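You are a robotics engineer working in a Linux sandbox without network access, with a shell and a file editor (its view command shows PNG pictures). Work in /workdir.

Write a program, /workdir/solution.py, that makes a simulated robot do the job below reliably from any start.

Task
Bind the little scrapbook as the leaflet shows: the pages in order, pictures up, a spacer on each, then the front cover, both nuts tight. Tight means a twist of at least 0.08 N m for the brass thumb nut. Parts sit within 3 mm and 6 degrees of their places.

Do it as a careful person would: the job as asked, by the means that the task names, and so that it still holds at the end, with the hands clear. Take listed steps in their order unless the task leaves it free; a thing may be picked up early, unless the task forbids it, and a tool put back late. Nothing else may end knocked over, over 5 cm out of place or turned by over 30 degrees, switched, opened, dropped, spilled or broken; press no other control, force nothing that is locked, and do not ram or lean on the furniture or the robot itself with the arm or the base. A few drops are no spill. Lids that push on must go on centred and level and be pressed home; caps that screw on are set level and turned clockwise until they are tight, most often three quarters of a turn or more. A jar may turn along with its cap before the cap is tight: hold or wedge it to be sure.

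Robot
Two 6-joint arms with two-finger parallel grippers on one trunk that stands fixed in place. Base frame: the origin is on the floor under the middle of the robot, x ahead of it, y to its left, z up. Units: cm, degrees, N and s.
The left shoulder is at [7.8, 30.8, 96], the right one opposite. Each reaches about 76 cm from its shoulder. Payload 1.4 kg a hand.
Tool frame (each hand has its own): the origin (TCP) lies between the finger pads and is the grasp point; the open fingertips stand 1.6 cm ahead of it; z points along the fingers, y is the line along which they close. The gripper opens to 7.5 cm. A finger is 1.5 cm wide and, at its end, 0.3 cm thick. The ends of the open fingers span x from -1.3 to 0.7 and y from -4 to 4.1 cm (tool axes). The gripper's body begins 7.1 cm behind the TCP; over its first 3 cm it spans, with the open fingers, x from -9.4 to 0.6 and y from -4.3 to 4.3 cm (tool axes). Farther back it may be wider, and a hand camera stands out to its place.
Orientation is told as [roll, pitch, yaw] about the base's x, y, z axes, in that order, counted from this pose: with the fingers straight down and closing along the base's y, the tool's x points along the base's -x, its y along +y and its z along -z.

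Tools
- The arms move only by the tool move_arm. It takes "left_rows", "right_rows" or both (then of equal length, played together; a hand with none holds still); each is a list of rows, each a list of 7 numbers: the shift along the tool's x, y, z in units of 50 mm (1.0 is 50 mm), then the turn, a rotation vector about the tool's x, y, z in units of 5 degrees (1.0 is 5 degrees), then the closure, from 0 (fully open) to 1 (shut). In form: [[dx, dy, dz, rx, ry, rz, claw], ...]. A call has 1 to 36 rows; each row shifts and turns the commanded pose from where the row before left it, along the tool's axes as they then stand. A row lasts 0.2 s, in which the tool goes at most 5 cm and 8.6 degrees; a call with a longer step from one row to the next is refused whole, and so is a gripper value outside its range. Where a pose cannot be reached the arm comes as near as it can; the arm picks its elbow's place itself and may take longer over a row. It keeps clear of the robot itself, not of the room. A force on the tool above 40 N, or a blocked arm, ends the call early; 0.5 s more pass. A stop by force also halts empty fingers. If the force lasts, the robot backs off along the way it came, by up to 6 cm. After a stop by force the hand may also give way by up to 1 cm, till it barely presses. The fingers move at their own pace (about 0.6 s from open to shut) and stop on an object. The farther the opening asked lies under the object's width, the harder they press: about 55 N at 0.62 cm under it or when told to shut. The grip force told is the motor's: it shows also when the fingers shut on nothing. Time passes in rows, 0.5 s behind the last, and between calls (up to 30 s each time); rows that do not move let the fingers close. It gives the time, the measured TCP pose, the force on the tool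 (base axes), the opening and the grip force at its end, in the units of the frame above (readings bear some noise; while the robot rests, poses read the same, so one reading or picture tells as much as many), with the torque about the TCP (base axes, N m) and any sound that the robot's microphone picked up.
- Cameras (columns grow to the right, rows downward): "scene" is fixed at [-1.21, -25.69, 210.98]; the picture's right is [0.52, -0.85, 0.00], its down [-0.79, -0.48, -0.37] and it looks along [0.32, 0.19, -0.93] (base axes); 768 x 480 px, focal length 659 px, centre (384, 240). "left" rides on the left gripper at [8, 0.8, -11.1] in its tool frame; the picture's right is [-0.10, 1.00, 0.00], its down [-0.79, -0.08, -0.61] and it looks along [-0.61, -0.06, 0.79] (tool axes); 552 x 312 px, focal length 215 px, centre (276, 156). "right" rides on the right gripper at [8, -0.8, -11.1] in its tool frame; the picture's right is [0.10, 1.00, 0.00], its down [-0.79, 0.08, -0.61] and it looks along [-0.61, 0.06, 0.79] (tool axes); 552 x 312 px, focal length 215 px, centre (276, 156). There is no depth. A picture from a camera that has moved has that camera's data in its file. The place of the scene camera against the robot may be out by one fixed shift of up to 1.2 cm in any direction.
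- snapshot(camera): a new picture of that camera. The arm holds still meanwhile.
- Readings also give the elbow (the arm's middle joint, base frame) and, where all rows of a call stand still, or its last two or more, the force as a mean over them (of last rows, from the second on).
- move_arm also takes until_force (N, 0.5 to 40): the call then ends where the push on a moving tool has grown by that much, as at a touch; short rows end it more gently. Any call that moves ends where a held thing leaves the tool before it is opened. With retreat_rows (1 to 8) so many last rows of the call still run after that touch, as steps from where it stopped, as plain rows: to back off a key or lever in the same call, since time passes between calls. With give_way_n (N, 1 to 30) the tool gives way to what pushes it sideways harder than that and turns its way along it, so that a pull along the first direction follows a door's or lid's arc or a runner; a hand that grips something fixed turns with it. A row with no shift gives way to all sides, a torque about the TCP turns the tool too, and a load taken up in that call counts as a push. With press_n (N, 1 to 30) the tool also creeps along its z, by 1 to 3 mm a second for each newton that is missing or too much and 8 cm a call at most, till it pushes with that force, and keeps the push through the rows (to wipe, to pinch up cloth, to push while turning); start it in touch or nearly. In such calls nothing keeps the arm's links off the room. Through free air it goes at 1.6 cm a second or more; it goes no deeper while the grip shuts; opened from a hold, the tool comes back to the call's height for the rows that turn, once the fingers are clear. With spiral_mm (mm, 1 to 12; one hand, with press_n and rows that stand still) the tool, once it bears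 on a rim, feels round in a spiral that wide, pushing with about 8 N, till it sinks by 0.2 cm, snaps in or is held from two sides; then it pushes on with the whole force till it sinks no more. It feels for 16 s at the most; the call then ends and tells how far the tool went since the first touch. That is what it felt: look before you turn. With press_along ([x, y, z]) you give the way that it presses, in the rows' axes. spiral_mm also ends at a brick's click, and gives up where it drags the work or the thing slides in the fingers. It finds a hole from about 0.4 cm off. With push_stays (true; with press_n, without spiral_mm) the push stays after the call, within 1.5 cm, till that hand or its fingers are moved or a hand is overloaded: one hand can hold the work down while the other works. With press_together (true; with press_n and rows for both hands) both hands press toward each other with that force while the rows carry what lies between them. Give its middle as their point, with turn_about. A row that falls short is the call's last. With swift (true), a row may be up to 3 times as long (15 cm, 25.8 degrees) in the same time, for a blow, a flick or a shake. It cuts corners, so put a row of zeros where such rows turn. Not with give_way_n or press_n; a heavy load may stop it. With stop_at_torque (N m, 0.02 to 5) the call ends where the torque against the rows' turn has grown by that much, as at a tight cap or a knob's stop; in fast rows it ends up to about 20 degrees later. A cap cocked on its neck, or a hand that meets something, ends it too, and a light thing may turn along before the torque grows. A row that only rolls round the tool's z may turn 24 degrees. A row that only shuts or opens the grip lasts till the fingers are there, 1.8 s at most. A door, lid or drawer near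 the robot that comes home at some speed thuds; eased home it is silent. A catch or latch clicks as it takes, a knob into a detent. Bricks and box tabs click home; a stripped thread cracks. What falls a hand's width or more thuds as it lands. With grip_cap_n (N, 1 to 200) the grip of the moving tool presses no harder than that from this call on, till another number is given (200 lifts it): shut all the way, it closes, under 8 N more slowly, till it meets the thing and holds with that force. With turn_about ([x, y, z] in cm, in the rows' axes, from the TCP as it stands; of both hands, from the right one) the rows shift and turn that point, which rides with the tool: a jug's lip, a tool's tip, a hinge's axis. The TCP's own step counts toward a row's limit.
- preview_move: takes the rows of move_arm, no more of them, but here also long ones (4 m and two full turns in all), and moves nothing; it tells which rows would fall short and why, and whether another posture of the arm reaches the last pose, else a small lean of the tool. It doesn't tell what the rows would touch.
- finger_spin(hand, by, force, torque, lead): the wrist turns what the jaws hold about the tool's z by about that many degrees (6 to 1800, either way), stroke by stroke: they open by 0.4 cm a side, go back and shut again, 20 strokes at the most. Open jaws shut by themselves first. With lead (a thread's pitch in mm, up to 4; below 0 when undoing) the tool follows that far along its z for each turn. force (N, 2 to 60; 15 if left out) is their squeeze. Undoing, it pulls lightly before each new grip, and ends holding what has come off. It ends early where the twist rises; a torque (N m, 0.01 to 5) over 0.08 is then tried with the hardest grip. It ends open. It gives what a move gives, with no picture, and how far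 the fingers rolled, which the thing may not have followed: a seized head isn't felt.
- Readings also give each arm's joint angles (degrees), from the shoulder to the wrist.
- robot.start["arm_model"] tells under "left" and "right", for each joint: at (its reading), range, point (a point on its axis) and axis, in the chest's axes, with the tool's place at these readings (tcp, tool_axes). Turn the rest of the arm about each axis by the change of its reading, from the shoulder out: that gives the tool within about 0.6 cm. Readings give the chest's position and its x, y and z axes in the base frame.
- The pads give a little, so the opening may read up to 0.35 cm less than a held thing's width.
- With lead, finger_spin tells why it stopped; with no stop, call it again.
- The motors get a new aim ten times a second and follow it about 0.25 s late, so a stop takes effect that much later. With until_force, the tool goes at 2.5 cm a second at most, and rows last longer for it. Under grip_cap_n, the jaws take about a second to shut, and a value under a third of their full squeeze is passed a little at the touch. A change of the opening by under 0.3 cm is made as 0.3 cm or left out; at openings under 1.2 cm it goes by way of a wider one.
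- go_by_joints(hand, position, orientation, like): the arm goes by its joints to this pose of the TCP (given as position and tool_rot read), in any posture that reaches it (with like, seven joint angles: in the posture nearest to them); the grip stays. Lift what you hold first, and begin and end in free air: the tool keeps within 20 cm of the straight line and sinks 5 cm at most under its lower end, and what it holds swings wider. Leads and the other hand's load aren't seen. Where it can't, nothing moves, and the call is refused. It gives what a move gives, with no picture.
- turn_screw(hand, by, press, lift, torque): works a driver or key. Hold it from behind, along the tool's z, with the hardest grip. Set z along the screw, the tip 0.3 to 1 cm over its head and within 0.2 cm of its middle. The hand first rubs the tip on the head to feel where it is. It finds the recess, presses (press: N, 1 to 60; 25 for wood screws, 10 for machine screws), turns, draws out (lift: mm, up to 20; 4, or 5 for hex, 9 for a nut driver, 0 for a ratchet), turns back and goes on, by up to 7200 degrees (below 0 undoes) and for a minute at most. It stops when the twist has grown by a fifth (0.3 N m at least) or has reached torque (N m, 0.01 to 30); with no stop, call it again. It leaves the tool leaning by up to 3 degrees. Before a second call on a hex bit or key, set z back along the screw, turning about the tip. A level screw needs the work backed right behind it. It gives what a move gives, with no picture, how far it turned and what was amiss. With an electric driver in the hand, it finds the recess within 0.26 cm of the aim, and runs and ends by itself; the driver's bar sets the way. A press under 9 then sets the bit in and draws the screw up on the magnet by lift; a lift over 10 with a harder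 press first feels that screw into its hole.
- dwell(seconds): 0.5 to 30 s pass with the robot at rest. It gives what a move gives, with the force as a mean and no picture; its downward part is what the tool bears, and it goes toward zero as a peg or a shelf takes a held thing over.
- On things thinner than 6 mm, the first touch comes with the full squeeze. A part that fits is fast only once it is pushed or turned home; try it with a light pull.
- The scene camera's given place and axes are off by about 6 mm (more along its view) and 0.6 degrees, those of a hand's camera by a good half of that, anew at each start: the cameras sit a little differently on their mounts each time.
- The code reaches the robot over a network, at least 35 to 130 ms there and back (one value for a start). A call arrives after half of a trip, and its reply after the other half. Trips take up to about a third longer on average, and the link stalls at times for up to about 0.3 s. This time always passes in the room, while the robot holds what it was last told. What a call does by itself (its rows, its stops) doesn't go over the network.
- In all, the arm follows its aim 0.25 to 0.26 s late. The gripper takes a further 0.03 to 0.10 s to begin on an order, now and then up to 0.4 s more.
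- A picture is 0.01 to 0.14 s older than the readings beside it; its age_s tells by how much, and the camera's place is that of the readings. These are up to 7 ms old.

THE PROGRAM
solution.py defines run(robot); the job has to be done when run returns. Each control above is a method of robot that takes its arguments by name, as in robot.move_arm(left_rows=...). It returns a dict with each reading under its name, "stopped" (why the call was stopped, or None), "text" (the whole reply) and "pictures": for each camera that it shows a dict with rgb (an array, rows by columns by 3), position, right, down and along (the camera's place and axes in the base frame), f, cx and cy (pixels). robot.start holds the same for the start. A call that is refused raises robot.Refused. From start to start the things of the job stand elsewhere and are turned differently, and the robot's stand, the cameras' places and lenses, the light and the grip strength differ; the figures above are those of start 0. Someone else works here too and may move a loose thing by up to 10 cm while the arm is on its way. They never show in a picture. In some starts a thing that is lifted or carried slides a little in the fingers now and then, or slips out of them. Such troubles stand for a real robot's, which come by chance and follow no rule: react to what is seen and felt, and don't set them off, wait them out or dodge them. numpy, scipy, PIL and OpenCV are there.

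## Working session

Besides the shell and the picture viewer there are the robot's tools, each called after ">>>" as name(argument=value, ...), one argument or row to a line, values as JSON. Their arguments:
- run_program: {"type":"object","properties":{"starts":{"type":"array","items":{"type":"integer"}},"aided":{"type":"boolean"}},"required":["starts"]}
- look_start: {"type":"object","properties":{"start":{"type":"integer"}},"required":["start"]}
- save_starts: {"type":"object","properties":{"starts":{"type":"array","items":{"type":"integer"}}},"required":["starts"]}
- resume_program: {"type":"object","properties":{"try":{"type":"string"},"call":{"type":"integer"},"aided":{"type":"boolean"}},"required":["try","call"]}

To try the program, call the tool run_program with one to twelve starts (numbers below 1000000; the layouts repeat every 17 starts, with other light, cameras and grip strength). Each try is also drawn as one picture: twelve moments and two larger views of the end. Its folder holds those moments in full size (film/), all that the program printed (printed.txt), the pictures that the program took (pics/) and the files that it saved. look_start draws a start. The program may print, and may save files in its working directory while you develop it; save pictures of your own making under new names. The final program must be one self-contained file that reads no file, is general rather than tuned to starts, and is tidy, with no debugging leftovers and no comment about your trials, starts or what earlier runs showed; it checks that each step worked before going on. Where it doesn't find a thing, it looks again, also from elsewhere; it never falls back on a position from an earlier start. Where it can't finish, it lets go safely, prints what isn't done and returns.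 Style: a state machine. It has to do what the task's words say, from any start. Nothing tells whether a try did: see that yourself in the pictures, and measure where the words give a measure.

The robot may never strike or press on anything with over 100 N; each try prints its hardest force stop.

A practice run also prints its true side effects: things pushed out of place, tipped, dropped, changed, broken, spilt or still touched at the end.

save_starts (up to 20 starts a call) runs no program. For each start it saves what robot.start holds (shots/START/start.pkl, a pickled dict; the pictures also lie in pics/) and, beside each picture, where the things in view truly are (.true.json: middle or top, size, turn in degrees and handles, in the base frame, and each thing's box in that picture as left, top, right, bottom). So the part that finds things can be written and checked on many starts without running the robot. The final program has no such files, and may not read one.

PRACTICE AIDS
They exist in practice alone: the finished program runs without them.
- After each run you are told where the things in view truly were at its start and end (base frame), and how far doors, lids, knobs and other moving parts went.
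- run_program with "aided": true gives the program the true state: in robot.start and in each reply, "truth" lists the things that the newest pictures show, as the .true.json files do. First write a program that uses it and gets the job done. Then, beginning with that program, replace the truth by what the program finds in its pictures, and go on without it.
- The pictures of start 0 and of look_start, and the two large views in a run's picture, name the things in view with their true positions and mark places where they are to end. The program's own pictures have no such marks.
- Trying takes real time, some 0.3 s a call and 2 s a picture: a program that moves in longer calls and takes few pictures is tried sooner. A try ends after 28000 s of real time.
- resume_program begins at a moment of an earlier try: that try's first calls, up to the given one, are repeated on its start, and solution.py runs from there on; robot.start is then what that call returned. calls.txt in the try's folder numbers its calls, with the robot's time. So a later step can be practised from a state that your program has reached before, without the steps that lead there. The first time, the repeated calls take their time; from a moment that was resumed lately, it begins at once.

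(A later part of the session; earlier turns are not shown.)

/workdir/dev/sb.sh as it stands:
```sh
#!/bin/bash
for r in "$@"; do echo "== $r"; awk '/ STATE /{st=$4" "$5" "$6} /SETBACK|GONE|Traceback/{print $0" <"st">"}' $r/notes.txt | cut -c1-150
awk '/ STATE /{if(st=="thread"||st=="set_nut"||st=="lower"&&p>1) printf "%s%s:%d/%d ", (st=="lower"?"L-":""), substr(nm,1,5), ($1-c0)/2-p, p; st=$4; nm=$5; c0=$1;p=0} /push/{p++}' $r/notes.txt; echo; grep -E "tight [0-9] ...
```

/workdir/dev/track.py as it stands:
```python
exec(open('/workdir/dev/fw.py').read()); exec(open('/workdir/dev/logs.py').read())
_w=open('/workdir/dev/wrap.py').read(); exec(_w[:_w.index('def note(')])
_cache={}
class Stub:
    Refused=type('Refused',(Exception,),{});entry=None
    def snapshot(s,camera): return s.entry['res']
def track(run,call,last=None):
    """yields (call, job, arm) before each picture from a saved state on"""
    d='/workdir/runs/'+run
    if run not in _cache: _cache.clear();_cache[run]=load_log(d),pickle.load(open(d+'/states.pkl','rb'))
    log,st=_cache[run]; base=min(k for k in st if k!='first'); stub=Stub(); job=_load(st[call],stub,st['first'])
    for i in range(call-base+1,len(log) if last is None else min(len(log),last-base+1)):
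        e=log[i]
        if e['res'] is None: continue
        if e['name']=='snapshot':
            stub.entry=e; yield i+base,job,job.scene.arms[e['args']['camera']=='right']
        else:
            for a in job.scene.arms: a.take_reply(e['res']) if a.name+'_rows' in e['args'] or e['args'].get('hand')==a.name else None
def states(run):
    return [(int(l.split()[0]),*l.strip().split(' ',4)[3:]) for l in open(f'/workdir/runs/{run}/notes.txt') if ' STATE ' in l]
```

```bash
cd /workdir; cat src/f_scene.py; cat dev/wrap.py; cat dev/build.sh
```

```text
# ---------------------------------------------------------------- scene

PAGES = ('blue', 'yellow', 'green', 'pink')
TABLE_ZONE, BOOK_ZONE = np.add(BOARD, (-12, -1, -14, 14)), (-8, 8, -15, 6)
BOOK_PLAY = spread((0.07, 0.07, 0.015), (0.1, 0.1, 0.8))


class Part(Body):
    """A loose thing. Its frame rides with the board, a hand or the book, and with nothing while it is not found."""

    def __init__(self, name, shape, belief):
        super().__init__(name, shape, Frame(belief))
        self.level_known = self.bound = False

    @property
    def known(self):
        return self.frame.parent is not None

    @property
    def held(self):
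        return isinstance(self.frame.parent, Arm)

    @property
    def size_doubt(self):
        """The ends of a held spacer hardly show against the fingers."""
        return self.shape.size_doubt + 0.03 * (self.held and self.name == 'spacer')

    def loosen(self, shift, degrees):
        """Allows for a motion of the part: between the pads of a hand, mostly downward; on what it lies on; or freely."""
        degrees = degrees * (0.2 if self.shape.round else 0.4 if self.held and not self.shape.long else 1)
        if self.held:
            self.frame.loosen(0, np.multiply(degrees, (0.15, 1, 0.15)))
            self.frame.loosen(np.multiply(shift, (0.22, 0.22, 1)), 0, self.frame.parent.pose[:3, :3].T)
        elif self.level_known:
            self.frame.loosen((shift, shift, 0), (0, 0, degrees))
        else:
            self.frame.loosen(shift, degrees)

    def forget(self):
        self.frame.parent, self.level_known, self.bound = None, False, False
        self.shape = NUT if self.shape.round else self.shape


class Scene:
    """What is known of the arms and the things, and how pictures add to it."""

    def __init__(self, robot):
        self.belief, self.matches = Belief(), {}
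        self.arms = [Arm(robot, self.belief, name) for name in ('left', 'right')]
        self.board, self.board_known = Frame(self.belief), False
        self.book = Frame(self.belief, self.board, deviations=0.5 * BOOK_PLAY)
        self.ground, self.cradle = Body('board', board_shape(), self.board), Body('cradle', cradle_shape(), self.board)
        self.back, self.rests = Body('back', back_shape(), self.book), Body('rests', rests_shape(), self.board)
        self.fixture = [self.ground, self.cradle, self.back, Body('posts', posts_shape(), self.book), self.rests]
        shapes = [(name + ' page', page_shape(COLOURS[name])) for name in PAGES]
        shapes += [('front cover', front_shape())] + [('spacer', spacer_shape())] * 4 + [('nut', NUT)] * 2
        self.parts = [Part(name, shape, self.belief) for name, shape in shapes]
        self.nuts = self.parts[-2:]

    @property
    def bodies(self):
        return self.fixture + [part for part in self.parts if part.known]

    @property
    def covers(self):
        return [body for arm in self.arms for body in arm.covers()]

    @property
    def stack(self):
        return sorted((part for part in self.parts if part.bound and not part.shape.round), key=lambda part: part.frame.local[2, 3])

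    @property
    def stack_top(self):
        return BACK_TOP + sum(part.shape.thickness for part in self.stack)

    def in_book(self, body):
        return inv(self.book.pose) @ body.pose

    def doubt(self, view, body):
        """By how many pixels a body may lie off in a view."""
        point = body.pose[:3, 3]
        motion = body.frame.motion(point) - view.camera.motion(point)
        return np.sqrt(np.trace(motion[:3] @ self.belief.cov @ motion[:3].T) / 2) * view.focus / np.linalg.norm(point - view.eye)

    def fit(self, view, wanted, reach, prior):
        """Moves the belief's mean to fit the wanted bodies' edges. Gives their matches and the new covariance."""
        belief = self.belief
        while True:
            view.follow()
            edges = measure_edges(view, self.bodies, self.covers, wanted, reach)
            if not edges:
                return {}, belief.cov
            for tolerance in np.maximum(0.5, 0.6 * reach * 0.6 ** np.arange(4)):
                information, pull = map(sum, zip(*(group.equations(view, tolerance) for group in edges)))
                system = np.eye(len(prior)) + belief.cov @ information
                belief.mean = belief.mean + np.linalg.solve(system, belief.cov @ pull + prior - belief.mean)
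                view.follow()
            if reach <= 2:
                cov = np.linalg.solve(system, belief.cov)
                return {group.body: group.match(view) for group in edges}, (cov + cov.T) / 2
            reach = max(2, round(reach / 2.2))

    def draws(self, count):
        return np.random.default_rng(0).multivariate_normal(self.belief.mean, self.belief.cov, count, method='eigh')

    def coarse_starts(self, view, count):
        """The likely values of the belief under which the models' colours fall best on the picture's."""
        pixels = view.grid(6)
        depth, colour, owner = view.cast(self.bodies + self.covers, pixels)
        use = np.isfinite(colour).all(1) & (owner < len(self.bodies))
        if not use.any():
            return []
        points = view.eye + depth[use, None] * view.rays(pixels[use])
        _, kind, sizes = np.unique(colour[use], axis=0, return_inverse=True, return_counts=True)
        weights, expected = 1 / np.sqrt(sizes[kind.ravel()]), colour_features(colour[use])
        features = colour_features(cv2.blur(view.rgb, (3, 3)) / view.gain)
        draws, scores = self.draws(800), []
        for motion in (draws - self.belief.mean) @ (view.camera.motion(view.eye) - self.board.motion(view.eye)).T:
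            spots = view.project(points, nudge(view.pose, motion))[0]
            column, row = np.clip(spots.round(), 0, view.size - 1).astype(int).T
            scores.append(weights @ np.exp(-0.5 * (((features[row, column] - expected) / (0.13, 0.15, 0.4)) ** 2).sum(1)))
        return draws[np.argsort(scores)[::-1][:count]]

    def best_fit(self, view, wanted, reach, starts, enough=SURE_MATCH):
        """Fits the wanted bodies from one start after the other, till they match: score, matches and state."""
        belief, prior = self.belief, self.belief.mean.copy()
        best, mostly_covered = (0, {}, belief.state), [self.rests, *self.stack[:-2]]
        for belief.mean in starts:
            matches, cov = self.fit(view, wanted, reach, prior)
            telling = [match for body, match in matches.items() if match > GOOD_MATCH or body not in mostly_covered]
            if telling and np.mean(telling) > best[0]:
                best = np.mean(telling), matches, (belief.mean, cov)
            if best[0] > enough:
                break
        belief.mean = prior
        view.follow()
        return best

    def register(self, view):
        """Fits all that is known to a view, and learns from the bodies that match. Tells whether it fitted."""
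        belief, prior = self.belief, self.belief.mean.copy()
        view.follow()
        view.balance(self.bodies + self.covers)
        reach = int(np.clip(2.5 * self.doubt(view, self.ground), 3, 12))
        best = self.best_fit(view, self.bodies, reach, [prior])
        if best[0] < SURE_MATCH:
            best = max(best, self.best_fit(view, self.bodies, 7, self.coarse_starts(view, 5)), key=lambda fit: fit[0])
        score, matches, (mean, cov) = best
        self.matches = matches if score > 0.45 else {}
        if self.matches:
            belief.mean = mean
            fitting = [body for body, match in self.matches.items() if match > body.shape.least_match]
            belief.cov = self.fit(view, fitting, 2, prior)[1] if 0 < len(fitting) < len(self.matches) else cov
            view.balance(self.bodies + self.covers)
        view.follow()
        return bool(self.matches)

    def follow(self, view, part, enough):
        """Looks round a part's place for a better fit, in case that it has slid or tipped: the farther off, the better."""
        for shift, degrees, gain in ((0.25, 4, 0.1), (0.6, 12, 0.25)):
            if self.matches.get(part, 1) > enough:
                break
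            before = self.belief.state
            part.loosen(shift, degrees)
            match, _, state = self.best_fit(view, [part], 6, [self.belief.mean, *self.draws(8)], 0.88)
            if match > max(GOOD_MATCH, self.matches[part] + gain):
                note('FOLLOWED', part.name, self.matches[part], match, state[0][part.frame.slot] - before[0][part.frame.slot])
                self.belief.state, self.matches[part] = state, match
            else:
                self.belief.state = before
            view.follow()

    def sees(self, part):
        return part.known and self.matches.get(part, 0) > part.shape.least_match

    def look(self, arm, focus=None):
        """Takes a picture and learns from it, most of all about one part."""
        view = arm.photograph()
        self.belief.fade(self.book.slot, 0.99, BOOK_PLAY)
        for part in self.parts:
            if not part.bound:
                part.loosen(0.01, 0.6 if part.held else 0.08)
        if not self.register(view):
            raise Setback('a picture shows nothing that is known')
        if arm.opening and not arm.fingers_found:
            self.find_fingers(arm, view)
        if focus and focus.known and (focus.held or focus.shape is not CROWN):
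            self.follow(view, focus, GOOD_MATCH if focus.held and focus.shape is not CROWN else SURE_MATCH)
        for part in self.parts:
            if self.sees(part) and not part.level_known and part.frame.parent is self.board:
                self.set_level(part)
        return view

    def shake_book(self):
        """Allows for the book having moved in its cradle, and the parts on their posts."""
        self.belief.fade(self.book.slot, 0.85, BOOK_PLAY)
        for part in self.stack:
            part.frame.loosen((0.02, 0.02, 0.005), (0, 0, 0.5))

    def find_fingers(self, arm, view):
        """Learns from the open fingers' outline how the camera sits on the hand."""
        _, matches, state = self.best_fit(view, arm.fingers, 8, [self.belief.mean, *self.draws(60)], 0.82)
        arm.fingers_found = min(matches.get(finger, 0) for finger in arm.fingers) > GOOD_MATCH
        note('fingers', arm.name, *matches.values(), state[0][arm.camera.slot])
        if arm.fingers_found:
            self.belief.state = state
            view.follow()

    def bears(self, nut, foot):
        """Whether a nut can stand with its foot at a point on the board's frame: on something, and not in anything."""
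        under, inside = (min(body.gap(apply(self.board.pose, foot + rise * Z)) for body in self.bodies if body is not nut)
                         for rise in (-0.1, 0.45))
        return under < 0.3 and inside > 0.25

    def set_level(self, part):
        """Takes in that a part lies flat on a rest, the board, the table or the book, once only one can be meant."""
        place, slot, is_nut = part.frame.local, part.frame.slot, part.shape.round
        slant, doubts = 90 * round(tilt(place) / 90) * is_nut, self.belief.cov[slot, slot][2, :3]
        floor = place[2, 3] - {0: 0, 90: NUT_RADIUS, 180: NUT_HEIGHT + 0.05}[slant]
        foot = np.r_[apply(place, part.shape.middle)[:2], floor]
        if is_nut:
            levels = [level for level in (*LEVELS, self.stack_top) if abs(level - floor) < 0.3 + 2.5 * np.sqrt(doubts[2])
                      and self.bears(part, foot + (level - floor) * doubts / doubts[2])]
        else:
            levels = [level for level in LEVELS if abs(level - floor) < 0.2 and doubts[2] < 0.12 ** 2]
        if len(levels) == 1 and abs(tilt(place) - slant) < (15 if is_nut else 3):
            part.frame.anchor = pose(turn(unit(np.cross(Z, place[:3, 2])), slant - tilt(place)) @ place[:3, :3], place[:3, 3])
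            self.belief.mean[slot] = change_between(part.frame.anchor, place)
            self.belief.tell(slot.start + 2, levels[0] - floor, 0.02)
            for index in (slot.start + 3, slot.start + 4):
                self.belief.tell(index, 0, np.radians(0.3))
            part.level_known = True

    def hider(self, view, bodies, twins=()):
        """A test for the points, given as pixels and depths, that bodies or hands hide or that lie over a twin."""
        pixels = np.stack(np.meshgrid(*(np.arange(1, size, 3) for size in view.size)), -1)
        depth, _, owner = view.cast([*twins, *bodies, *self.covers], pixels)
        depth[(owner >= 0) & (owner < len(twins))] = 0
        depth = cv2.erode(np.minimum(depth, 1e3).reshape(pixels.shape[:2]), np.ones((2, 2)))
        return lambda pixels, far: depth[(pixels[:, 1] // 3).astype(int), (pixels[:, 0] // 3).astype(int)] < far - 0.1

    def find_board(self, view):
        """Looks for the back cover's white sheet on the green board."""
        features = colour_features(view.rgb)
        green = (features[..., :2] < 0.03).all(2) & (features[..., :2].sum(2) < -0.22)
        green &= view.rgb[..., 1] > np.percentile(view.rgb[..., 1], 20)
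        if green.mean() < 0.04:
            return view
        view.gain = np.median(view.rgb[green], axis=0) / COLOURS['board']
        before = self.belief.state
        plane = pose(at=(0, 0, BOOK_HEIGHT + BACK_TOP))
        for guess in sum(colour_guesses(view, self.back.shape, plane, (20, 80, -50, 50), self.hider(view, []), 3), []):
            self.board.put(None, raised(guess, -BACK_TOP), spread((2, 2, 0.1), (0, 0, 6)))
            if self.register(view) and min(self.matches.get(body, 0) for body in self.fixture[:3]) > 0.82:
                self.board_known = True
                break
            self.belief.state = before
        return view

    def confirm(self, view, part):
        """From close by, makes sure how a part lies, as other ways may have fitted from afar. Tells whether it lies as believed."""
        believed, match, frame = part.pose, self.matches.get(part, 0), part.frame
        before, needed = (self.belief.state, frame.parent, frame.anchor, part.level_known), merit(part, match) + 0.1
        note('merit', match, needed)
        if needed < 0.92:
            found = self.try_tips(view, part, *self.level_places(part))
            change = np.abs(apply(part.pose, np.outer((0, 1), Z)) - apply(believed, np.outer((0, 1), Z))).max()
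            if match > part.shape.least_match and (not found or change < 0.25 or merit(part, self.matches[part]) < needed):
                self.belief.state, frame.parent, frame.anchor, part.level_known = before
                view.follow()
        if part.known and part.shape.round and shows_wrong_face(view, part):
            frame.put(self.board, inv(self.board.pose) @ part.pose @ NUT.turned(turn(X, 180)), spread(0.15, 4))
            part.level_known = False
        return part.known and np.allclose(part.pose, believed)

    def review(self, view):
        """In an overview, follows the loose parts, and forgets those that are gone from their place."""
        for part in self.parts:
            if part.known and not part.bound and part in self.matches and np.linalg.norm(part.middle - view.eye) < 42:
                self.follow(view, part, GOOD_MATCH)
                if self.matches[part] < FAIR_MATCH:
                    note('GONE', part.name, self.matches[part], part.frame.local)
                    part.forget()

    def places_by_colour(self, view, part, level, zone):
        """Lists of level poses on the board's frame, a list for each spot that has the part's colour."""
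        rise = 0.6 * part.shape.high[2]
        twins = [other for other in self.parts if other.known and other.name == part.name]
        hidden = self.hider(view, self.bodies[1:], twins)
        guesses = colour_guesses(view, part.shape, raised(self.board.pose, level + rise), zone, hidden, 3)
        return [[raised(inv(self.board.pose) @ guess, -rise) for guess in ways] for ways in guesses]

    def search(self, view, part):
        """Looks in a view for a part that lies level on its rests, the board or the table."""
        level, deviations = (BOARD_LEVEL, (1, 1, 0)) if part.shape.round else (REST_LEVEL - 0.2, (4, 4, 8))
        return any(self.try_places(view, part, self.board, places, spread((0.8, 0.8, 0.6), deviations), SURE_MATCH)
                   for places in self.places_by_colour(view, part, level, TABLE_ZONE))

    def search_posts(self, view, part):
        """Looks in a view for a part that sits on the posts, at any height."""
        heights = np.arange(self.stack_top, POST_TOP + 0.15, 0.3)
        if part.shape.round:
            part.shape, places = CROWN, [pose(at=foot + height * Z) for foot in HOLES for height in heights]
            return self.try_places(view, part, self.book, places, spread((0.05, 0.05, 0.1), (1, 1, 0)), GOOD_MATCH)
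        places = [pose(rotation(sag * (height - self.stack_top) / 10 * X), height * Z)
                  for height in heights for sag in range(1 + part.shape.long)]
        return self.try_places(view, part, self.book, places, spread((0.1, 0.1, 0.2), (4, 4, 2)), SURE_MATCH)

    def search_fallen(self, view, part):
        """Looks in a view for a part that lies tipped in any way, on the board or on the book."""
        for level, zone in ((REST_LEVEL - 0.4, TABLE_ZONE), (self.stack_top + 0.3, BOOK_ZONE)):
            for places in self.places_by_colour(view, part, level, zone):
                if self.try_tips(view, part, *places):
                    return self.try_tips(view, part, *self.level_places(part))
        return False

    def level_places(self, part):
        """The level poses on the board's frame that have the part's middle and, either way round, its heading."""
        place = inv(self.board.pose) @ pose(turn(Z, heading(part.pose)), part.middle) @ pose(at=-part.shape.middle)
        return [place @ part.shape.turned(turn(Z, half)) for half in ((0, 180) if part.shape.long else (0,))]

    def try_tips(self, view, part, *places):
        """Fits a part in all the ways that it may lie about some level places on the board's frame."""
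        places = [place @ part.shape.turned(tip) for place in places for tip in part.shape.tips]
        return self.try_places(view, part, self.board, places, spread(0.8, 10), GOOD_MATCH)

    def try_places(self, view, part, parent, places, deviations, least):
        """Fits a part from each of some places and keeps the best fit, if it is good enough."""
        before, results, part.level_known = self.belief.state, [], False
        for place in places:
            part.frame.put(parent, place, deviations)
            matches, cov = self.fit(view, [part], 5, self.belief.mean.copy())
            if matches.get(part, 0) > least and self.plausible(view, part):
                results.append((merit(part, matches[part]), matches[part], place, (self.belief.mean, cov)))
            self.belief.state = before
        if results:
            _, self.matches[part], part.frame.anchor, self.belief.state = max(results, key=lambda result: result[0])
            note('FOUND', part.name, self.matches[part], self.in_book(part), tilt(part.pose), len(places))
        else:
            part.forget()
        view.follow()
        return part.known

    def plausible(self, view, part):
        """Whether a fitted part lies where a part can lie, apart from its twins, and has its colour in the picture."""
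        out, _, height = apply(inv(self.board.pose), part.middle)
        twins = [other for other in self.parts if other.known and other.name == part.name and (other.shape.round or not other.bound)]
        if (out > TABLE_ZONE[1] or not TABLE_LEVEL - 0.4 < height < POST_TOP + 1.2 or self.cradle.gap(part.middle + 0.3 * Z) < 0.25
                or any(other is not part and np.linalg.norm(other.middle - part.middle) < 1.2 for other in twins)):
            return False
        return self.coloured(view, part, 0.25)

    def coloured(self, view, part, least):
        """Whether the picture has a part's colour at its place. The flat parts' edges are alike, but their hues are not."""
        colours = view.colours_on(part, self.bodies + self.covers)
        if len(colours) < (4 if part.shape.round else 16) or colour_likeness(colours, part.shape, 0.65).mean() < least:
            return False
        hue = np.median(colour_features(colours), axis=0)[:2]
        nearest = min(self.parts[:-2], key=lambda flat: np.linalg.norm(colour_features(flat.shape.colour)[:2] - hue))
        return part.shape.round or nearest.name == part.name




# ================= development wrapper (not part of the final program)
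import pickle, time, traceback, io, os
_LOG = []; _NOTES = []; _T = [0.0]; _JOB = [None]; _STATES = {}; _BASE = [0]
def _fmt(w):
    if isinstance(w, np.ndarray):
        if w.shape == (4, 4): w = np.r_[w[:3, 3], np.degrees(Rotation.from_matrix(w[:3, :3]).as_rotvec())]
        return '[' + ' '.join(f'{x:.2f}' for x in w.ravel()) + ']'
    if isinstance(w, (float, np.floating)): return f'{w:.2f}'
    return str(w)
def _shapes(scene):
    return [b.shape for b in scene.fixture + scene.parts + [f for a in scene.arms for f in a.fingers + [a.palm]] if not getattr(b.shape, 'round', 0) or b not in scene.parts] + [NUT, CROWN]
def _dump(job):
    ids = {id(s): i for i, s in enumerate(_shapes(job.scene))}
    class P(pickle.Pickler):
        def persistent_id(s, o):
            if o is job.robot: return ('robot', 0)
            if isinstance(o, type) and globals().get(o.__name__) is o and o.__module__ == Job.__module__: return ('cls', o.__name__)
            if id(o) in ids: return ('shape', ids[id(o)])
            if isinstance(o, np.ndarray) and o.dtype == np.uint8 and o.ndim == 3: return ('none', 0)
    f = io.BytesIO(); P(f).dump(job); return f.getvalue()
def _load(data, robot, first):
    class R: start = first
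    shapes = _shapes(Scene(R))
    class U(pickle.Unpickler):
        def persistent_load(s, p):
            return dict(robot=lambda: robot, cls=lambda: globals()[p[1]], shape=lambda: shapes[p[1]], none=lambda: None)[p[0]]()
    job = U(io.BytesIO(data)).load()
    fresh = Job(R)
    for old, new in [(job, fresh), (job.scene, fresh.scene), *zip(job.scene.arms, fresh.scene.arms), *zip(job.scene.parts, fresh.scene.parts)]:
        for k, v in new.__dict__.items(): old.__dict__.setdefault(k, v)
    return job
def note(*words):
    call = _BASE[0] + len(_LOG) - 1
    if words[0] == 'STATE' and _JOB[0] is not None: _STATES[call] = _dump(_JOB[0])
    if words[0] == 'holes' and _NOTES and _NOTES[-1].split(' ', 2)[2] == ' '.join(_fmt(w) for w in words): return
    _NOTES.append(f'{call} {_T[0]:.0f}s ' + ' '.join(_fmt(w) for w in words))
class _Logged:
    def __init__(s, robot):
        s.r, s.start, s.Refused = robot, robot.start, robot.Refused
        _LOG.append(dict(name='start', args={}, res=robot.start))
    def __getattr__(s, n):
        def f(**k):
            try: r = getattr(s.r, n)(**k)
            except s.Refused as e:
                _LOG.append(dict(name=n, args=k, res=None, refused=str(e))); note('REFUSED', n, str(e)[:200]); raise
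            _T[0] = r.get('time_s', _T[0])
            _LOG.append(dict(name=n, args=k, res=r)); return r
        return f
def run(robot):
    t = time.time(); live = type(robot).__name__ != 'Replay'; first = robot.start
    try:
        logged = _Logged(robot); resume = globals().get('RESUME')
        if resume:
            saved = pickle.load(open(f'/workdir/runs/{resume[0]}/states.pkl', 'rb')); first = saved['first']
            _JOB[0] = _load(saved[resume[1]], logged, first); _BASE[0] = resume[1]
        else: _JOB[0] = Job(logged)
        globals().get('experiment', Job.run)(_JOB[0])
    except Exception:
        _NOTES.append(traceback.format_exc()); print(traceback.format_exc()[-600:])
    finally:
        if live:
            for entry in _LOG[1:]:
                for picture in ((entry['res'] or {}).get('pictures') or {}).values():
                    picture['rgb'] = cv2.imencode('.png', picture['rgb'])[1]
            pickle.dump(_LOG, open('log.pkl', 'wb')); open('notes.txt', 'w').write('\n'.join(_NOTES) + '\n')
            pickle.dump(dict(_STATES, first=first), open('states.pkl', 'wb'))
            print('real', round(time.time() - t), 'sim', _T[0], 'calls', len(_LOG), 'todo', len(_JOB[0].todo), 'setbacks', sum('SETBACK' in n for n in _NOTES))
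#!/bin/bash
# build.sh [extra.py] : development build
cd /workdir; cat src/*.py $1 dev/wrap.py > solution.py; python -m py_compile solution.py && wc -l solution.py
```

```bash
cd /workdir; export OMP_NUM_THREADS=1 OPENBLAS_NUM_THREADS=1; dev/sb.sh runs/035_start200037 runs/035_start200040 runs/035_start200036 | cut -c1-200 | head -90; cat dev/tn.py
```

```text
== runs/035_start200037
225 352s SETBACK the green page does not lie on the stack <check_seat green page>
245 389s SETBACK the fingers did not close on the green page <pick green page>
376 590s SETBACK the pink page does not go on the posts <thread pink page>
453 703s SETBACK the pink page does not go on the posts <thread pink page>
502 773s SETBACK the pink page has tipped in the fingers <thread pink page>
blue:2/1 space:6/2 yello:7/3 space:8/3 green:14/3 space:6/2 pink:24/11 pink:24/11 pink:13/8 pink:2/1 space:1/1 front:9/2 nut:6/1 nut:4/1 
tight 21;tight 16;tight 1;pinch 5.71;
== runs/035_start200040
73 115s SETBACK the spacer does not lie on the stack <check_seat spacer >
292 410s SETBACK the spacer does not go on the posts <thread spacer >
blue:2/1 space:2/2 yello:4/1 space:7/4 green:3/2 space:24/13 space:18/11 pink:5/2 space:7/3 front:12/11 nut:1/1 nut:2/1 
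tight 23;tight 17;tight 1;pinch 5.78;
== runs/035_start200036
75 111s SETBACK the spacer does not lie on the stack <check_seat spacer >
100 147s SETBACK the fingers did not close on the spacer <pick spacer >
109 160s SETBACK the spacer does not lie as it seemed to <pick spacer >
124 189s SETBACK the spacer does not lie as it seemed to <pick spacer >
131 197s SETBACK the spacer does not lie on the stack <check_seat spacer >
194 281s SETBACK the spacer does not lie on the stack <check_seat spacer >
347 493s SETBACK the spacer does not lie on the stack <check_seat spacer >
blue:4/1 space:1/1 yello:2/1 space:2/1 green:3/1 space:3/1 pink:5/2 space:6/2 front:4/1 nut:4/1 nut:3/1 
tight 13;tight 12;tight 1;pinch 5.76;
"""tn.py RUN a b name: compact notes with the truth of the nearest thing of that name, against the back's holes"""
import sys,re,pickle,numpy as np
d='/workdir/runs/'+sys.argv[1];L=pickle.load(open(d+'/log.pkl','rb'));a,b=int(sys.argv[2]),int(sys.argv[3]);nm=sys.argv[4];skip=sys.argv[5] if len(sys.argv)>5 else 'STATE|course|scan|push|merit'
back=None;seen=set()
for l in open(d+'/notes.txt'):
    if not l.split() or not l.split()[0].isdigit(): continue
    c=int(l.split()[0]);t=(L[c]['res'] or {}).get('truth') or []
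    back=next((x for x in t if 'back' in x['name']),back)
    if a<=c<=b and not re.search(skip,l) and l not in seen:
        seen.add(l);o=np.array([back['centre'][0],back['centre'][1]+4.72,75.4]);m=[x for x in t if nm in x['name']];s=''
        if m:
            x=max(m,key=lambda x:x['centre'][2]);r=np.radians(x['yaw']+90);arm={'spacer':0,'nut':0,'front':4.75}.get(nm,4.7)
            s=f"{(np.array(x['centre'])-o+arm*np.array([-np.sin(r),np.cos(r),0])).round(1)} y{x['yaw']:.0f} t{x['tilt']} bk t{back['tilt']}"
        print(re.sub(r' \d+s ',' ',l.strip(),count=1)[:90].replace('0.','.'),'|',s)
```

```bash
cd /workdir; cat src/g_plan.py
```

```text
# ---------------------------------------------------------------- planning

PAD = np.array([(x, 0, z) for x in np.arange(-2.2, 0.71, 0.05) for z in np.arange(0, 1.69, 0.04)
                if z < 1.95 - x and z < 2.2 + 1.05 * x])
FINGER = np.array([(x, y * (0.3 + 0.16 * (1.68 - z)), z) for y in (0, 1) for z in (1.68, 1.25, 0.5, -0.3, -1.2, -2.4, -4.5)
                   for x in np.linspace(max(z - 2.18, -7), min(1.95 - z, 0.7), int(3.8 - z))])
BODY = np.array([(x, y, z) for y in (-1, 0, 1) for x, y, z in (
    (9.7, 2.2 * y, -9.8), (11.2, 2.2 * y, -11.8), (6.3, 2.2 * y, -12.4), (-9.4, 5 * y, -7.1), (-5, 5 * y, -7.1),
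    (0.8, 6 * y, -7.1), (-8.5, 4 * y, -16), (0, 4 * y, -16))])
TRAVEL_HEIGHT = BOOK_HEIGHT + POST_TOP + 4.5
NUT_OPENING, LONGEST_SWEEP = 3.0, 180
SPARE_SPOTS = ((-10.5, -6), (-10.5, -1), (-10.5, -11), (0, -33), (-13.5, 20))
LEANS, MOST_LEAN = range(-40, 41, 4), 48

Grip = collections.namedtuple('Grip', 'arm hold width opening')


def hand_turn(side, lean):
    """Fingers down, turned by side about the upright, and leant so that the camera goes down."""
    return turn(Z, side) @ turn(Y, -lean) @ FINGERS_DOWN


def grip_pose(side, lean, tip_level, touch_level):
    """The tool over an origin, with the fingertips at one level and the pads' middle upright over it at another."""
    rot = hand_turn(side, lean)
    pad = PAD @ rot.T
    lift = tip_level - pad[:, 2].min()
    middle = pad[np.abs(pad[:, 2] + lift - touch_level) < 0.1].mean(0)
    return pose(rot, (-middle[0], -middle[1], lift))


def nut_grip(lean):
    return grip_pose(0, lean, 0.4, 0.8)


def cheapest(options, further):
    """The least total cost and its option. Options come with a first cost; further gives the rest for one of them."""
    best = np.inf, None
    for cost, option in sorted(options, key=lambda pair: pair[0]):
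        if cost >= best[0]:
            break
        best = min(best, (cost + further(option), option), key=lambda pair: pair[0])
    return best


class Obstacles:
    """Boxes round what the hands must keep off: the things, the board, and the room beyond the board."""

    def __init__(self, scene, spare=None):
        boxes = [(body.pose, solid.corners) for body in scene.bodies if body is not spare for solid in body.shape.solids]
        boxes += [(scene.board.pose, np.array(corners)) for corners in (
            [(BOARD[1] + 1.5, -60, -5), (60, 60, 25)], [(-10, BOARD[3] + 13, -5), (60, 90, 12)])]
        self.into = np.array([inv(place) for place, _ in boxes])
        self.low, self.high = (np.array([pick(corners, axis=0) for _, corners in boxes]) for pick in (np.min, np.max))

    def distance(self, points):
        local = points @ self.into[:, :3, :3].swapaxes(1, 2) + self.into[:, None, :3, 3]
        return np.maximum(self.low[:, None] - local, local - self.high[:, None]).max(2).min(0)

    def clear(self, tool, opening):
        """Whether the hand stays clear at a pose. The fingertips may come nearest."""
        fingers = np.vstack([(FINGER + opening / 2 * Y) * (1, side, 1) for side in (-1, 1)])
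        margins = np.r_[np.clip(0.3 * (1.0 - fingers[:, 2]), 0.07, 0.4), np.full(len(BODY), 0.8)]
        return (self.distance(apply(tool, np.vstack([fingers, BODY]))) > margins).all()

    def pinched(self, tool, opening, width):
        """Whether the fingers, as they close to a width, meet something that the open ones straddle."""
        return self.clear(tool, opening) and not self.clear(tool, width - 0.2)

    def ease(self, arm, tools, opening=OPEN):
        """The least joint room over some poses; below zero if one of them can't be taken."""
        room = min(arm.room(tool) for tool in tools)
        upright = all(tilt(tool @ pose(FINGERS_DOWN)) < MOST_LEAN for tool in tools)
        return room if room < 0 or upright and all(self.clear(tool, opening) for tool in tools) else -1


def strain(room, least=3):
    return np.inf if room < least else max(0, 12 - room) ** 2 / 12


def over_posts(pitch, roll):
    """A flat part's pose in the book's axes, its lower hole at no height, its far end raised by pitch."""
    return pose(turn(X, -pitch) @ turn(Y, roll), (0, 0, HOLES[1, 0] * abs(np.sin(np.radians(roll)))))


def plan_threading(scene, obstacles, arm, part, hold, least=3):
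    """The cheapest way to carry a flat part down the posts: the cost, and the part's pose at no height."""
    def further(course):
        tools = [scene.book.pose @ raised(course, height) @ hold for height in (POST_TOP + 0.6, scene.stack_top + 0.8)]
        return strain(obstacles.ease(arm, tools), least)

    ways = itertools.product((1, 4, 7), (0, -3, 3, -6, 6, -8, 8), (0,) if part.shape.long else (0, 180))
    return cheapest([((pitch / 4) ** 2 + (roll / 3) ** 2, over_posts(pitch, roll) @ pose(turn(Z, half)))
                     for pitch, roll, half in ways], further)


def plan_view(scene, arm, target, distance):
    """A pose from which the arm's camera has a point in the clear part of its picture, or None."""
    toward, obstacles = target - arm.shoulder, Obstacles(scene)
    facing, best = np.degrees(np.arctan2(toward[1], toward[0])), (np.inf, None)
    for side, lean in itertools.product((0, -25, 25, -50, 50), (5, 15, 25, 35)):
        rot = hand_turn(facing + side, lean)
        tool = pose(rot, target - rot @ (arm.camera.anchor[:3, 3] + distance * unit(np.array([-0.36, 0, 0.93]))))
        room = obstacles.ease(arm, [tool]) if scene.board_known else arm.room(tool)
        best = min(best, (strain(room) + (side / 40) ** 2 + (lean / 20) ** 2, tool), key=lambda plan: plan[0])
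    return best[1]


def plan_sweep(scene, obstacles, arm, post, hold, least=5):
    """The headings, first and last, through which the arm can turn a nut clockwise on a post."""
    sides = range(170, -171, -10)
    tools = ([scene.book.pose @ pose(turn(Z, side), post + height * Z) @ hold for height in (POST_TOP + 0.4, POST_TOP - 0.65)]
             for side in sides)
    free = [obstacles.ease(arm, pair, NUT_OPENING) >= least for pair in tools]
    runs = [[side for side, _ in run] for good, run in itertools.groupby(zip(sides, free), key=lambda pair: pair[1]) if good]
    run = max(runs, key=len, default=[0])
    spare = max(0, run[0] - run[-1] - LONGEST_SWEEP) / 2
    return run[0] - spare, run[-1] + spare


def sweep_cost(sweep, lean):
    first, last = sweep
    return np.inf if first - last < 30 else 1000 / (first - last) + (lean / 25) ** 2


def plan_strokes(scene, nut, post):
    """The grip and sweep with which a nut on a post is screwed down in the fewest strokes."""
    obstacles = Obstacles(scene, nut)
    sweeps = {(arm, lean): plan_sweep(scene, obstacles, arm, post, nut_grip(lean))
              for arm, lean in itertools.product(scene.arms, range(5, 41, 5))}
    cost, way = cheapest([(way[0].name == 'left', way) for way in sweeps], lambda way: sweep_cost(sweeps[way], way[1]))
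    if cost == np.inf:
        raise Setback('no hand can turn the nut')
    return Grip(way[0], nut_grip(way[1]), 2 * NUT_RADIUS, NUT_OPENING), sweeps[way]


def plan_squaring(scene, tip_level):
    """The grip, told in the book's axes, that closes on the long sides of the stack."""
    obstacles, width = Obstacles(scene), 2 * scene.back.shape.high[0]
    options = [((lean / 20) ** 2, Grip(arm, pose(at=-7 * Y) @ grip_pose(side, lean, tip_level, 1.6), width, OPEN))
               for arm, side, lean in itertools.product(scene.arms, (-90, 90), LEANS)]
    return cheapest(options, lambda grip: strain(obstacles.ease(
        grip.arm, [scene.book.pose @ raised(grip.hold, height) for height in (0, 3)])))[1]


def grip_lines(part, any_line):
    """Where the fingers can close on a part: cost, a point at the part's underside, direction, width and thickness."""
    shape, place, width = part.shape, part.pose, 2 * part.shape.high[0]
    if shape.round:
        axis = place[:3, 2]
        ways = [turn(Z, side) @ X for side in range(0, 180, 15)] if abs(axis[2]) > 0.9 else [Z]
        return [(0, part.middle - 0.3 * np.hypot(*axis[:2]) * Z, unit(np.cross(axis, way)), width, 0) for way in ways]
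    lines = [(0, place[:3, 3], place[:3, 0], width, shape.thickness)]
    if any_line and shape.long:
        lines += [(0, apply(place, along * Y), place[:3, 0], width, shape.high[2]) for along in (-2.5, -5, -8)]
    elif any_line:
        lines += [(3, place[:3, 3], place[:3, 1], 2 * shape.high[1], shape.thickness)]
    return lines + [(cost + 1, point - abs(way[2]) * width / 2 * Z, unit(way * (1, 1, 0)), width * np.hypot(*way[:2]), thickness)
                    for cost, point, way, width, thickness in lines if any_line and abs(way[2]) > 0.08]


def grips(scene, obstacles, part, leans, any_line):
    """The grips that can be taken on a part, each with its cost and lean."""
    for cost, point, way, width, thickness in grip_lines(part, any_line):
        if abs(way[2]) > 0.6:
            continue
        across = unit(np.cross(Z, way))
        axes = pose(np.c_[way, across, np.cross(way, across)], point)
        openings = (min(OPEN, width + 2.4), width + 1)
        sizes = list(itertools.product(np.arange(-0.12, thickness - 0.02, 0.11), openings))
        for arm, side, lean in itertools.product(scene.arms, (-90, 90), leans):
            tool = axes @ grip_pose(side, lean, 0, 0.35)
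            room = min(arm.room(tool), arm.room(raised(tool, 1.5)))
            for tip, opening in sizes if room > 3 else ():
                if (all(obstacles.clear(raised(tool, tip + height), opening) for height in (0, 1.5))
                        and (part.frame.parent is scene.book or not obstacles.pinched(raised(tool, tip - 0.3), opening, width))):
                    yield (cost + strain(room) + 6 * tip + 2 * (opening < openings[0]) + 1, lean,
                           Grip(arm, inv(part.pose) @ raised(tool, tip), width, opening))
                    break


def plan_flat_grip(scene, part):
    """The grip with which a flat part is best taken straight to the posts; the camera should face their near side."""
    obstacles = Obstacles(scene, part)
    options = [(cost + ((lean - 8) / 10) ** 2 + 6 * part.shape.long * (grip.hold[1, 0] < 0), grip)
               for cost, lean, grip in grips(scene, obstacles, part, LEANS, False)]
    return cheapest(options, lambda grip: plan_threading(scene, obstacles, grip.arm, part, grip.hold)[0])[1]


def plan_nut_grip(scene, nut, post):
    """The grip with which an upright nut is best taken straight to a post."""
    if tilt(nut.pose) > 10:
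        return None
    obstacles = Obstacles(scene, nut)
    turning = functools.cache(lambda arm, lean: 0.3 * sweep_cost(plan_sweep(scene, obstacles, arm, post, nut_grip(lean)), 3 * lean))
    options = [(cost + ((heading(nut.pose @ grip.hold @ pose(FINGERS_DOWN)) - 30) / 60) ** 2, (grip, lean))
               for cost, lean, grip in grips(scene, obstacles, nut, range(0, 41, 5), False)]
    cost, way = cheapest(options, lambda way: turning(way[0].arm, way[1]))
    return way and way[0]


def plan_set_down(scene, obstacles, part, grip):
    """The cheapest way to set a held part down, level and the right way round if it can be: cost and the tool's pose."""
    shape, options = part.shape, []
    corners = np.vstack([solid.corners for solid in shape.solids])
    outline = np.array(list(itertools.product(*(np.linspace(low - 0.5, high + 0.5, int(high - low) + 3)
                                                for low, high in zip(shape.low[:2], shape.high[:2])), [0])))
    for side, lean in itertools.product(range(-150, 181, 30), LEANS):
        rot = hand_turn(side, lean) @ grip.hold[:3, :3].T
        slope, askew = tilt(rot), abs(heading(rot)) * (not shape.round)
        if not shape.round and not shape.long:
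            slope, askew = min(slope, 180 - slope), min(askew, 180 - askew)
        cost, rise = (slope + askew) / 8 + (lean / 40) ** 2, 0.1 - (corners @ rot[2]).min()
        drop = max(0, -rise - (apply(grip.hold, FINGER) @ rot[2]).min())
        options += [(cost + 3 + 10 * drop + 0.1 * index, pose(rot, (*(spot - rot[:2] @ shape.middle), BOARD_LEVEL + rise + drop)))
                    for index, spot in enumerate(SPARE_SPOTS)]
        if slope < 5 and askew < 5 and not shape.round:
            options += [(cost, pose(rot, (*spot, REST_LEVEL + rise))) for spot in (LONG_RESTS if shape.long else SHORT_RESTS)]

    def further(place):
        tool = scene.board.pose @ raised(place, 0.1) @ grip.hold
        cost = strain(obstacles.ease(grip.arm, [tool, raised(tool, 2)], grip.width + 1.4))
        floor = apply(place, outline) * (1, 1, 0) + (apply(place, corners)[:, 2].min() + 0.25) * Z
        return cost if cost < np.inf and obstacles.distance(apply(scene.board.pose, floor)).min() > 0.3 else np.inf

    cost, place = cheapest(options, further)
    return cost, place if place is None else scene.board.pose @ place @ grip.hold


def plan_relay_grip(scene, part):
    """The grip with which a part that lies badly is best set down anew. A forward lean lets the camera see a nut's face."""
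    obstacles = Obstacles(scene, part)
    options = [(cost + (lean / 40) ** 2 + 2 * (lean < 0), grip) for cost, lean, grip in grips(scene, obstacles, part, LEANS[::2], True)]
    best_turn = lambda grip: min(tilt(hand_turn(0, lean) @ grip.hold[:3, :3].T) for lean in LEANS) / 8 * part.shape.round
    options = sorted([(cost + best_turn(grip), grip) for cost, grip in options], key=lambda pair: pair[0])[:25]
    return cheapest(options, lambda grip: plan_set_down(scene, obstacles, part, grip)[0] - best_turn(grip))[1]
```

```bash
cd /workdir; export OMP_NUM_THREADS=1 OPENBLAS_NUM_THREADS=1; python3 dev/tn.py 035_start200037 296 378 pink 'STATE|course|scan|merit' | cut -c1-150 | head -75
```

```text
297 hover [-.00 .05 -.03] 1.00 | [-7.5 29.5  0.3] y-90 t0 bk t0
299 down [.03 -.08 -.02] .96 | [-7.5 29.5  0.3] y-90 t0 bk t0
301 shut 5.57 9.10 [-7.58 29.58 .05 -.39 -.12 .45] .99 | [-7.6 29.5  0.3] y-89 t0 bk t0
301 holes [-7.51 29.58 .05] .01 .99 1.20 | [-7.6 29.5  0.3] y-89 t0 bk t0
303 lifted 5.57 [-.00 .23 -.24 .81 -.01 -.10] .98 | [-8.4 29.5  1.2] y-89 t2 bk t0
308 holes [-.49 -.06 3.71] .34 .98 .30 | [-0.5 -0.1  4.4] y-90 t8 bk t0
310 holes [.02 .17 3.73] .38 .97 -.30 | [-0.1  0.1  4.5] y-89 t9 bk t0
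312 holes [.06 -.13 3.96] .38 .95 .00 | [-0.1 -0.1  4.7] y-89 t9 bk t0
314 holes [.12 -.00 4.41] .38 .99 .20 | [ 0.  -0.   5.1] y-89 t9 bk t0
316 holes [.06 -.19 4.16] .39 .97 .10 | [ 0.  -0.2  4.9] y-90 t9 bk t0
318 holes [.23 .04 4.25] .39 .97 1.20 | [ 0.2 -0.   5. ] y-90 t9 bk t0
320 holes [-.15 .05 3.79] .35 .97 .90 | [-0.2 -0.   4.5] y-90 t9 bk t0
322 holes [-.01 -.18 4.33] .38 .95 -.70 | [-0.2 -0.2  5.1] y-89 t9 bk t0
324 holes [.17 -.00 4.37] .39 .95 .40 | [ 0.1 -0.   5.1] y-90 t9 bk t0
326 holes [.09 .06 4.26] .39 .96 -.30 | [ 0. -0.  5.] y-90 t9 bk t0
326 push 1.46 [.00 .00 .00] | [ 0. -0.  5.] y-90 t9 bk t0
328 holes [.16 -.02 3.57] .37 .90 5.60 | [ 0.1 -0.   4.4] y-90 t8 bk t0
328 aim [.04 -.05 .00] [.01 .06 .05] | [ 0.1 -0.   4.4] y-90 t8 bk t0
330 holes [-.00 -.01 4.12] .36 .88 .40 | [-0.2 -0.   4.8] y-89 t7 bk t0
330 push 1.34 [.00 .00 .00] | [-0.2 -0.   4.8] y-89 t7 bk t0
332 holes [.09 .03 3.66] .33 .95 4.30 | [-0.1 -0.   4.4] y-89 t8 bk t0
332 aim [.10 -.02 .00] [.03 -.05 .01] | [-0.1 -0.   4.4] y-89 t8 bk t0
334 holes [-.10 .03 3.75] .34 .97 -.80 | [-0.3  0.1  4.5] y-89 t8 bk t0
334 push .97 [.00 .00 .00] | [-0.3  0.1  4.5] y-89 t8 bk t0
336 holes [-.07 -.02 3.23] .34 .98 .50 | [-0.1 -0.   4. ] y-89 t9 bk t0
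336 push .60 [.00 .00 .00] | [-0.1 -0.   4. ] y-89 t9 bk t0
338 holes [-.03 -.01 3.02] .34 .99 4.40 | [-0.1  0.1  3.8] y-89 t9 bk t0
338 aim [.12 -.05 .00] [-.01 -.18 -.05] | [-0.1  0.1  3.8] y-89 t9 bk t0
340 holes [-.22 .18 3.74] .33 .97 .30 | [-0.3  0.4  4.5] y-89 t8 bk t0
342 holes [.25 -.02 4.25] .38 .93 -.10 | [0.1 0.2 5.1] y-89 t9 bk t0
344 holes [.22 -.08 4.27] .40 .94 -.50 | [0.1 0.1 5.1] y-89 t9 bk t0
346 holes [-.05 .13 3.73] .35 .97 1.10 | [-0.2  0.3  4.5] y-89 t9 bk t0
348 holes [.04 -.10 4.03] .38 .97 .90 | [-0.1  0.1  4.8] y-89 t9 bk t0
350 holes [.04 .02 3.98] .38 .97 .30 | [-0.1  0.2  4.8] y-89 t9 bk t0
350 push 1.19 [.00 .00 .00] | [-0.1  0.2  4.8] y-89 t9 bk t0
352 holes [.06 -.07 3.13] .41 .96 .90 | [0.  0.1 4. ] y-89 t10 bk t0
352 push .60 [.00 .00 .00] | [0.  0.1 4. ] y-89 t10 bk t0
354 holes [.08 -.09 3.07] .41 .97 4.10 | [0.  0.1 3.9] y-89 t10 bk t0
354 aim [.12 -.11 .00] [.02 .18 .06] | [0.  0.1 3.9] y-89 t10 bk t0
356 holes [.00 .04 3.79] .36 .97 .20 | [-0.2 -0.   4.4] y-89 t9 bk t0
356 push 1.01 [.00 .00 .00] | [-0.2 -0.   4.4] y-89 t9 bk t0
358 holes [-.10 .16 3.77] .36 .97 3.30 | [-0.3 -0.   4.4] y-89 t9 bk t0
358 aim [.06 -.04 .00] [.01 -.21 -.07] | [-0.3 -0.   4.4] y-89 t9 bk t0
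360 holes [.03 -.20 4.04] .38 .95 .80 | [-0.1  0.1  4.9] y-90 t9 bk t0
362 holes [-.03 .06 3.87] .36 .96 1.20 | [-0.2  0.3  4.7] y-89 t9 bk t0
362 push 1.09 [.00 .00 .00] | [-0.2  0.3  4.7] y-89 t9 bk t0
364 holes [.12 -.03 3.22] .38 .96 .80 | [0.  0.2 4.1] y-89 t9 bk t0
364 push .60 [.00 .00 .00] | [0.  0.2 4.1] y-89 t9 bk t0
366 holes [.14 -.05 3.18] .39 .95 3.00 | [0.  0.2 4. ] y-89 t9 bk t0
366 aim [.12 -.11 .00] [-.00 .22 .14] | [0.  0.2 4. ] y-89 t9 bk t0
368 holes [.13 .17 3.82] .39 .98 -.40 | [-0.1  0.1  4.4] y-89 t9 bk t0
370 holes [-.10 -.07 3.92] .36 .97 .00 | [-0.3 -0.2  4.5] y-89 t9 bk t0
370 push 1.14 [.00 .00 .00] | [-0.3 -0.2  4.5] y-89 t9 bk t0
372 holes [-.21 .04 3.88] .36 .96 3.30 | [-0.3 -0.2  4.5] y-89 t9 bk t0
372 aim [.05 -.04 .00] [.02 -.22 -.08] | [-0.3 -0.2  4.5] y-89 t9 bk t0
374 holes [.10 .07 3.72] .36 .95 .40 | [-0.1  0.3  4.5] y-89 t9 bk t0
374 push .94 [.00 .00 .00] | [-0.1  0.3  4.5] y-89 t9 bk t0
376 holes [.04 .12 3.60] .37 .97 1.90 | [-0.1  0.3  4.4] y-89 t9 bk t0
376 aim [.02 -.01 .00] [-.00 .18 .02] | [-0.1  0.3  4.4] y-89 t9 bk t0
376 SETBACK the pink page does not go on the posts | [-0.1  0.3  4.4] y-89 t9 bk t0
```

```bash
cd /workdir; export OMP_NUM_THREADS=1 OPENBLAS_NUM_THREADS=1; python3 - <<'E'
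import pickle
L=pickle.load(open('runs/035_start200037/log.pkl','rb'))
for c in (328,336,338,352,354,364,366):
    for x in L[c]['res']['truth']:
        if 'pink' in x['name'] or 'back' in x['name']: print(c,{k:v for k,v in x.items() if k not in('box',)})
E
cat dev/replay.py; grep -n "course" runs/035_start200037/notes.txt | sed -n 10,22p
```

```text
328 {'name': 'pink scrapbook page', 'centre': [54.7, -10.0, 79.8], 'size': [11.2, 5.6, 0.5], 'yaw': -90.0, 'tilt': 8, 'foot_top_z': [78.7, 80.9]}
328 {'name': 'scrapbook back', 'centre': [54.6, -10.0, 77.1], 'size': [11.5, 5.8, 3.5], 'yaw': -90.0, 'tilt': 0, 'foot_top_z': [75.4, 78.9]}
336 {'name': 'pink scrapbook page', 'centre': [54.5, -10.0, 79.4], 'size': [11.2, 5.6, 0.5], 'yaw': -89.0, 'tilt': 9, 'foot_top_z': [78.2, 80.6]}
336 {'name': 'scrapbook back', 'centre': [54.5, -10.0, 77.1], 'size': [11.5, 5.8, 3.5], 'yaw': -90.0, 'tilt': 0, 'foot_top_z': [75.4, 78.9]}
338 {'name': 'pink scrapbook page', 'centre': [54.5, -9.9, 79.2], 'size': [11.2, 5.6, 0.5], 'yaw': -89.0, 'tilt': 9, 'foot_top_z': [78.0, 80.4]}
338 {'name': 'scrapbook back', 'centre': [54.5, -10.0, 77.1], 'size': [11.5, 5.8, 3.5], 'yaw': -90.0, 'tilt': 0, 'foot_top_z': [75.4, 78.9]}
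352 {'name': 'pink scrapbook page', 'centre': [54.5, -9.9, 79.4], 'size': [11.2, 5.6, 0.5], 'yaw': -89.0, 'tilt': 10, 'foot_top_z': [78.1, 80.6]}
352 {'name': 'scrapbook back', 'centre': [54.4, -10.0, 77.1], 'size': [11.5, 5.8, 3.5], 'yaw': -90.0, 'tilt': 0, 'foot_top_z': [75.4, 78.9]}
354 {'name': 'pink scrapbook page', 'centre': [54.5, -9.9, 79.3], 'size': [11.2, 5.6, 0.5], 'yaw': -89.0, 'tilt': 10, 'foot_top_z': [78.0, 80.6]}
354 {'name': 'scrapbook back', 'centre': [54.4, -10.0, 77.1], 'size': [11.5, 5.8, 3.5], 'yaw': -90.0, 'tilt': 0, 'foot_top_z': [75.4, 78.9]}
364 {'name': 'pink scrapbook page', 'centre': [54.6, -9.8, 79.5], 'size': [11.2, 5.6, 0.5], 'yaw': -89.0, 'tilt': 9, 'foot_top_z': [78.2, 80.7]}
364 {'name': 'scrapbook back', 'centre': [54.5, -10.0, 77.1], 'size': [11.5, 5.8, 3.5], 'yaw': -90.0, 'tilt': 0, 'foot_top_z': [75.4, 78.9]}
366 {'name': 'pink scrapbook page', 'centre': [54.6, -9.8, 79.4], 'size': [11.2, 5.6, 0.5], 'yaw': -89.0, 'tilt': 9, 'foot_top_z': [78.2, 80.7]}
366 {'name': 'scrapbook back', 'centre': [54.5, -10.0, 77.1], 'size': [11.5, 5.8, 3.5], 'yaw': -90.0, 'tilt': 0, 'foot_top_z': [75.4, 78.9]}
"""replay(run, call, name): runs the state saved at that call on the logged replies"""
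exec(open('/workdir/dev/track.py').read())
class End(Exception): pass
class Replay:
    Refused=type('Refused',(Exception,),{})
    def __init__(s,log,i): s.log,s.i=log,i
    def __getattr__(s,n):
        def f(**k):
            s.i+=1
            if s.i>=len(s.log) or s.log[s.i]['name']!=n: raise End()
            if s.log[s.i]['res'] is None: raise s.Refused()
            return s.log[s.i]['res']
        return f
def replay(run,call):
    d='/workdir/runs/'+run
    if run not in _cache: _cache.clear();_cache[run]=load_log(d),pickle.load(open(d+'/states.pkl','rb'))
    log,st=_cache[run]; r=Replay(log,call); job=_load(st[call],r,st['first']); return job,r
def truth_near(log,c,scene,part):
    """est - truth of the part's middle, both against the back cover"""
    def T(i):
        t=(log[i]['res'] or {}).get('truth') or [];return t['things'] if isinstance(t,dict) else t
    back=None
    for i in range(c,0,-1):
        b=[x for x in T(i) if 'back' in x['name']]
        if b: back=b[0];break
    if back is None: return None
    key=part.name.split()[0];est=apply(inv(scene.book.pose),part.middle)
    org=np.array([back['centre'][0],back['centre'][1]+4.72,75.4])
    c=[(np.array(x['centre'])-org,x['tilt']) for x in T(c) if key in x['name']]
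    if not c: return None
    p,t=min(c,key=lambda q:np.linalg.norm(q[0]-est));return est-p,min(tilt(scene.in_book(part)),180-tilt(scene.in_book(part)))-min(t,180-t)
168:186 294s course 2.32 [0.00 0.00 0.09 -4.00 -3.00 0.10] None
238:265 423s course 2.09 [0.00 0.00 0.09 -1.00 -3.00 0.03] None
239:268 428s course 2.00 [0.00 0.00 0.09 -1.00 -3.00 0.03] None
270:303 480s course 11.28 [0.00 0.00 0.19 -6.99 -5.99 0.37] None
271:306 485s course 11.40 [0.00 0.00 0.19 -6.99 -5.99 0.37] None
330:380 594s course 7.83 [0.00 0.00 0.19 -6.99 -5.99 0.37] None
331:383 596s course 7.78 [0.00 0.00 0.19 -6.99 -5.99 0.37] None
390:457 707s course 6.51 [0.00 0.00 0.19 -4.00 -6.00 0.21] None
391:460 710s course 6.50 [0.00 0.00 0.19 -4.00 -6.00 0.21] None
447:530 825s course 2.31 [0.00 0.00 0.09 -1.00 -3.00 0.03] None
448:533 829s course 2.21 [0.00 0.00 0.09 -1.00 -3.00 0.03] None
472:558 865s course 1.76 [0.00 0.00 0.09 4.71 -1.57 -179.91] None
473:562 876s course 1.84 [0.00 0.00 0.09 4.71 -1.57 -179.91] None
```

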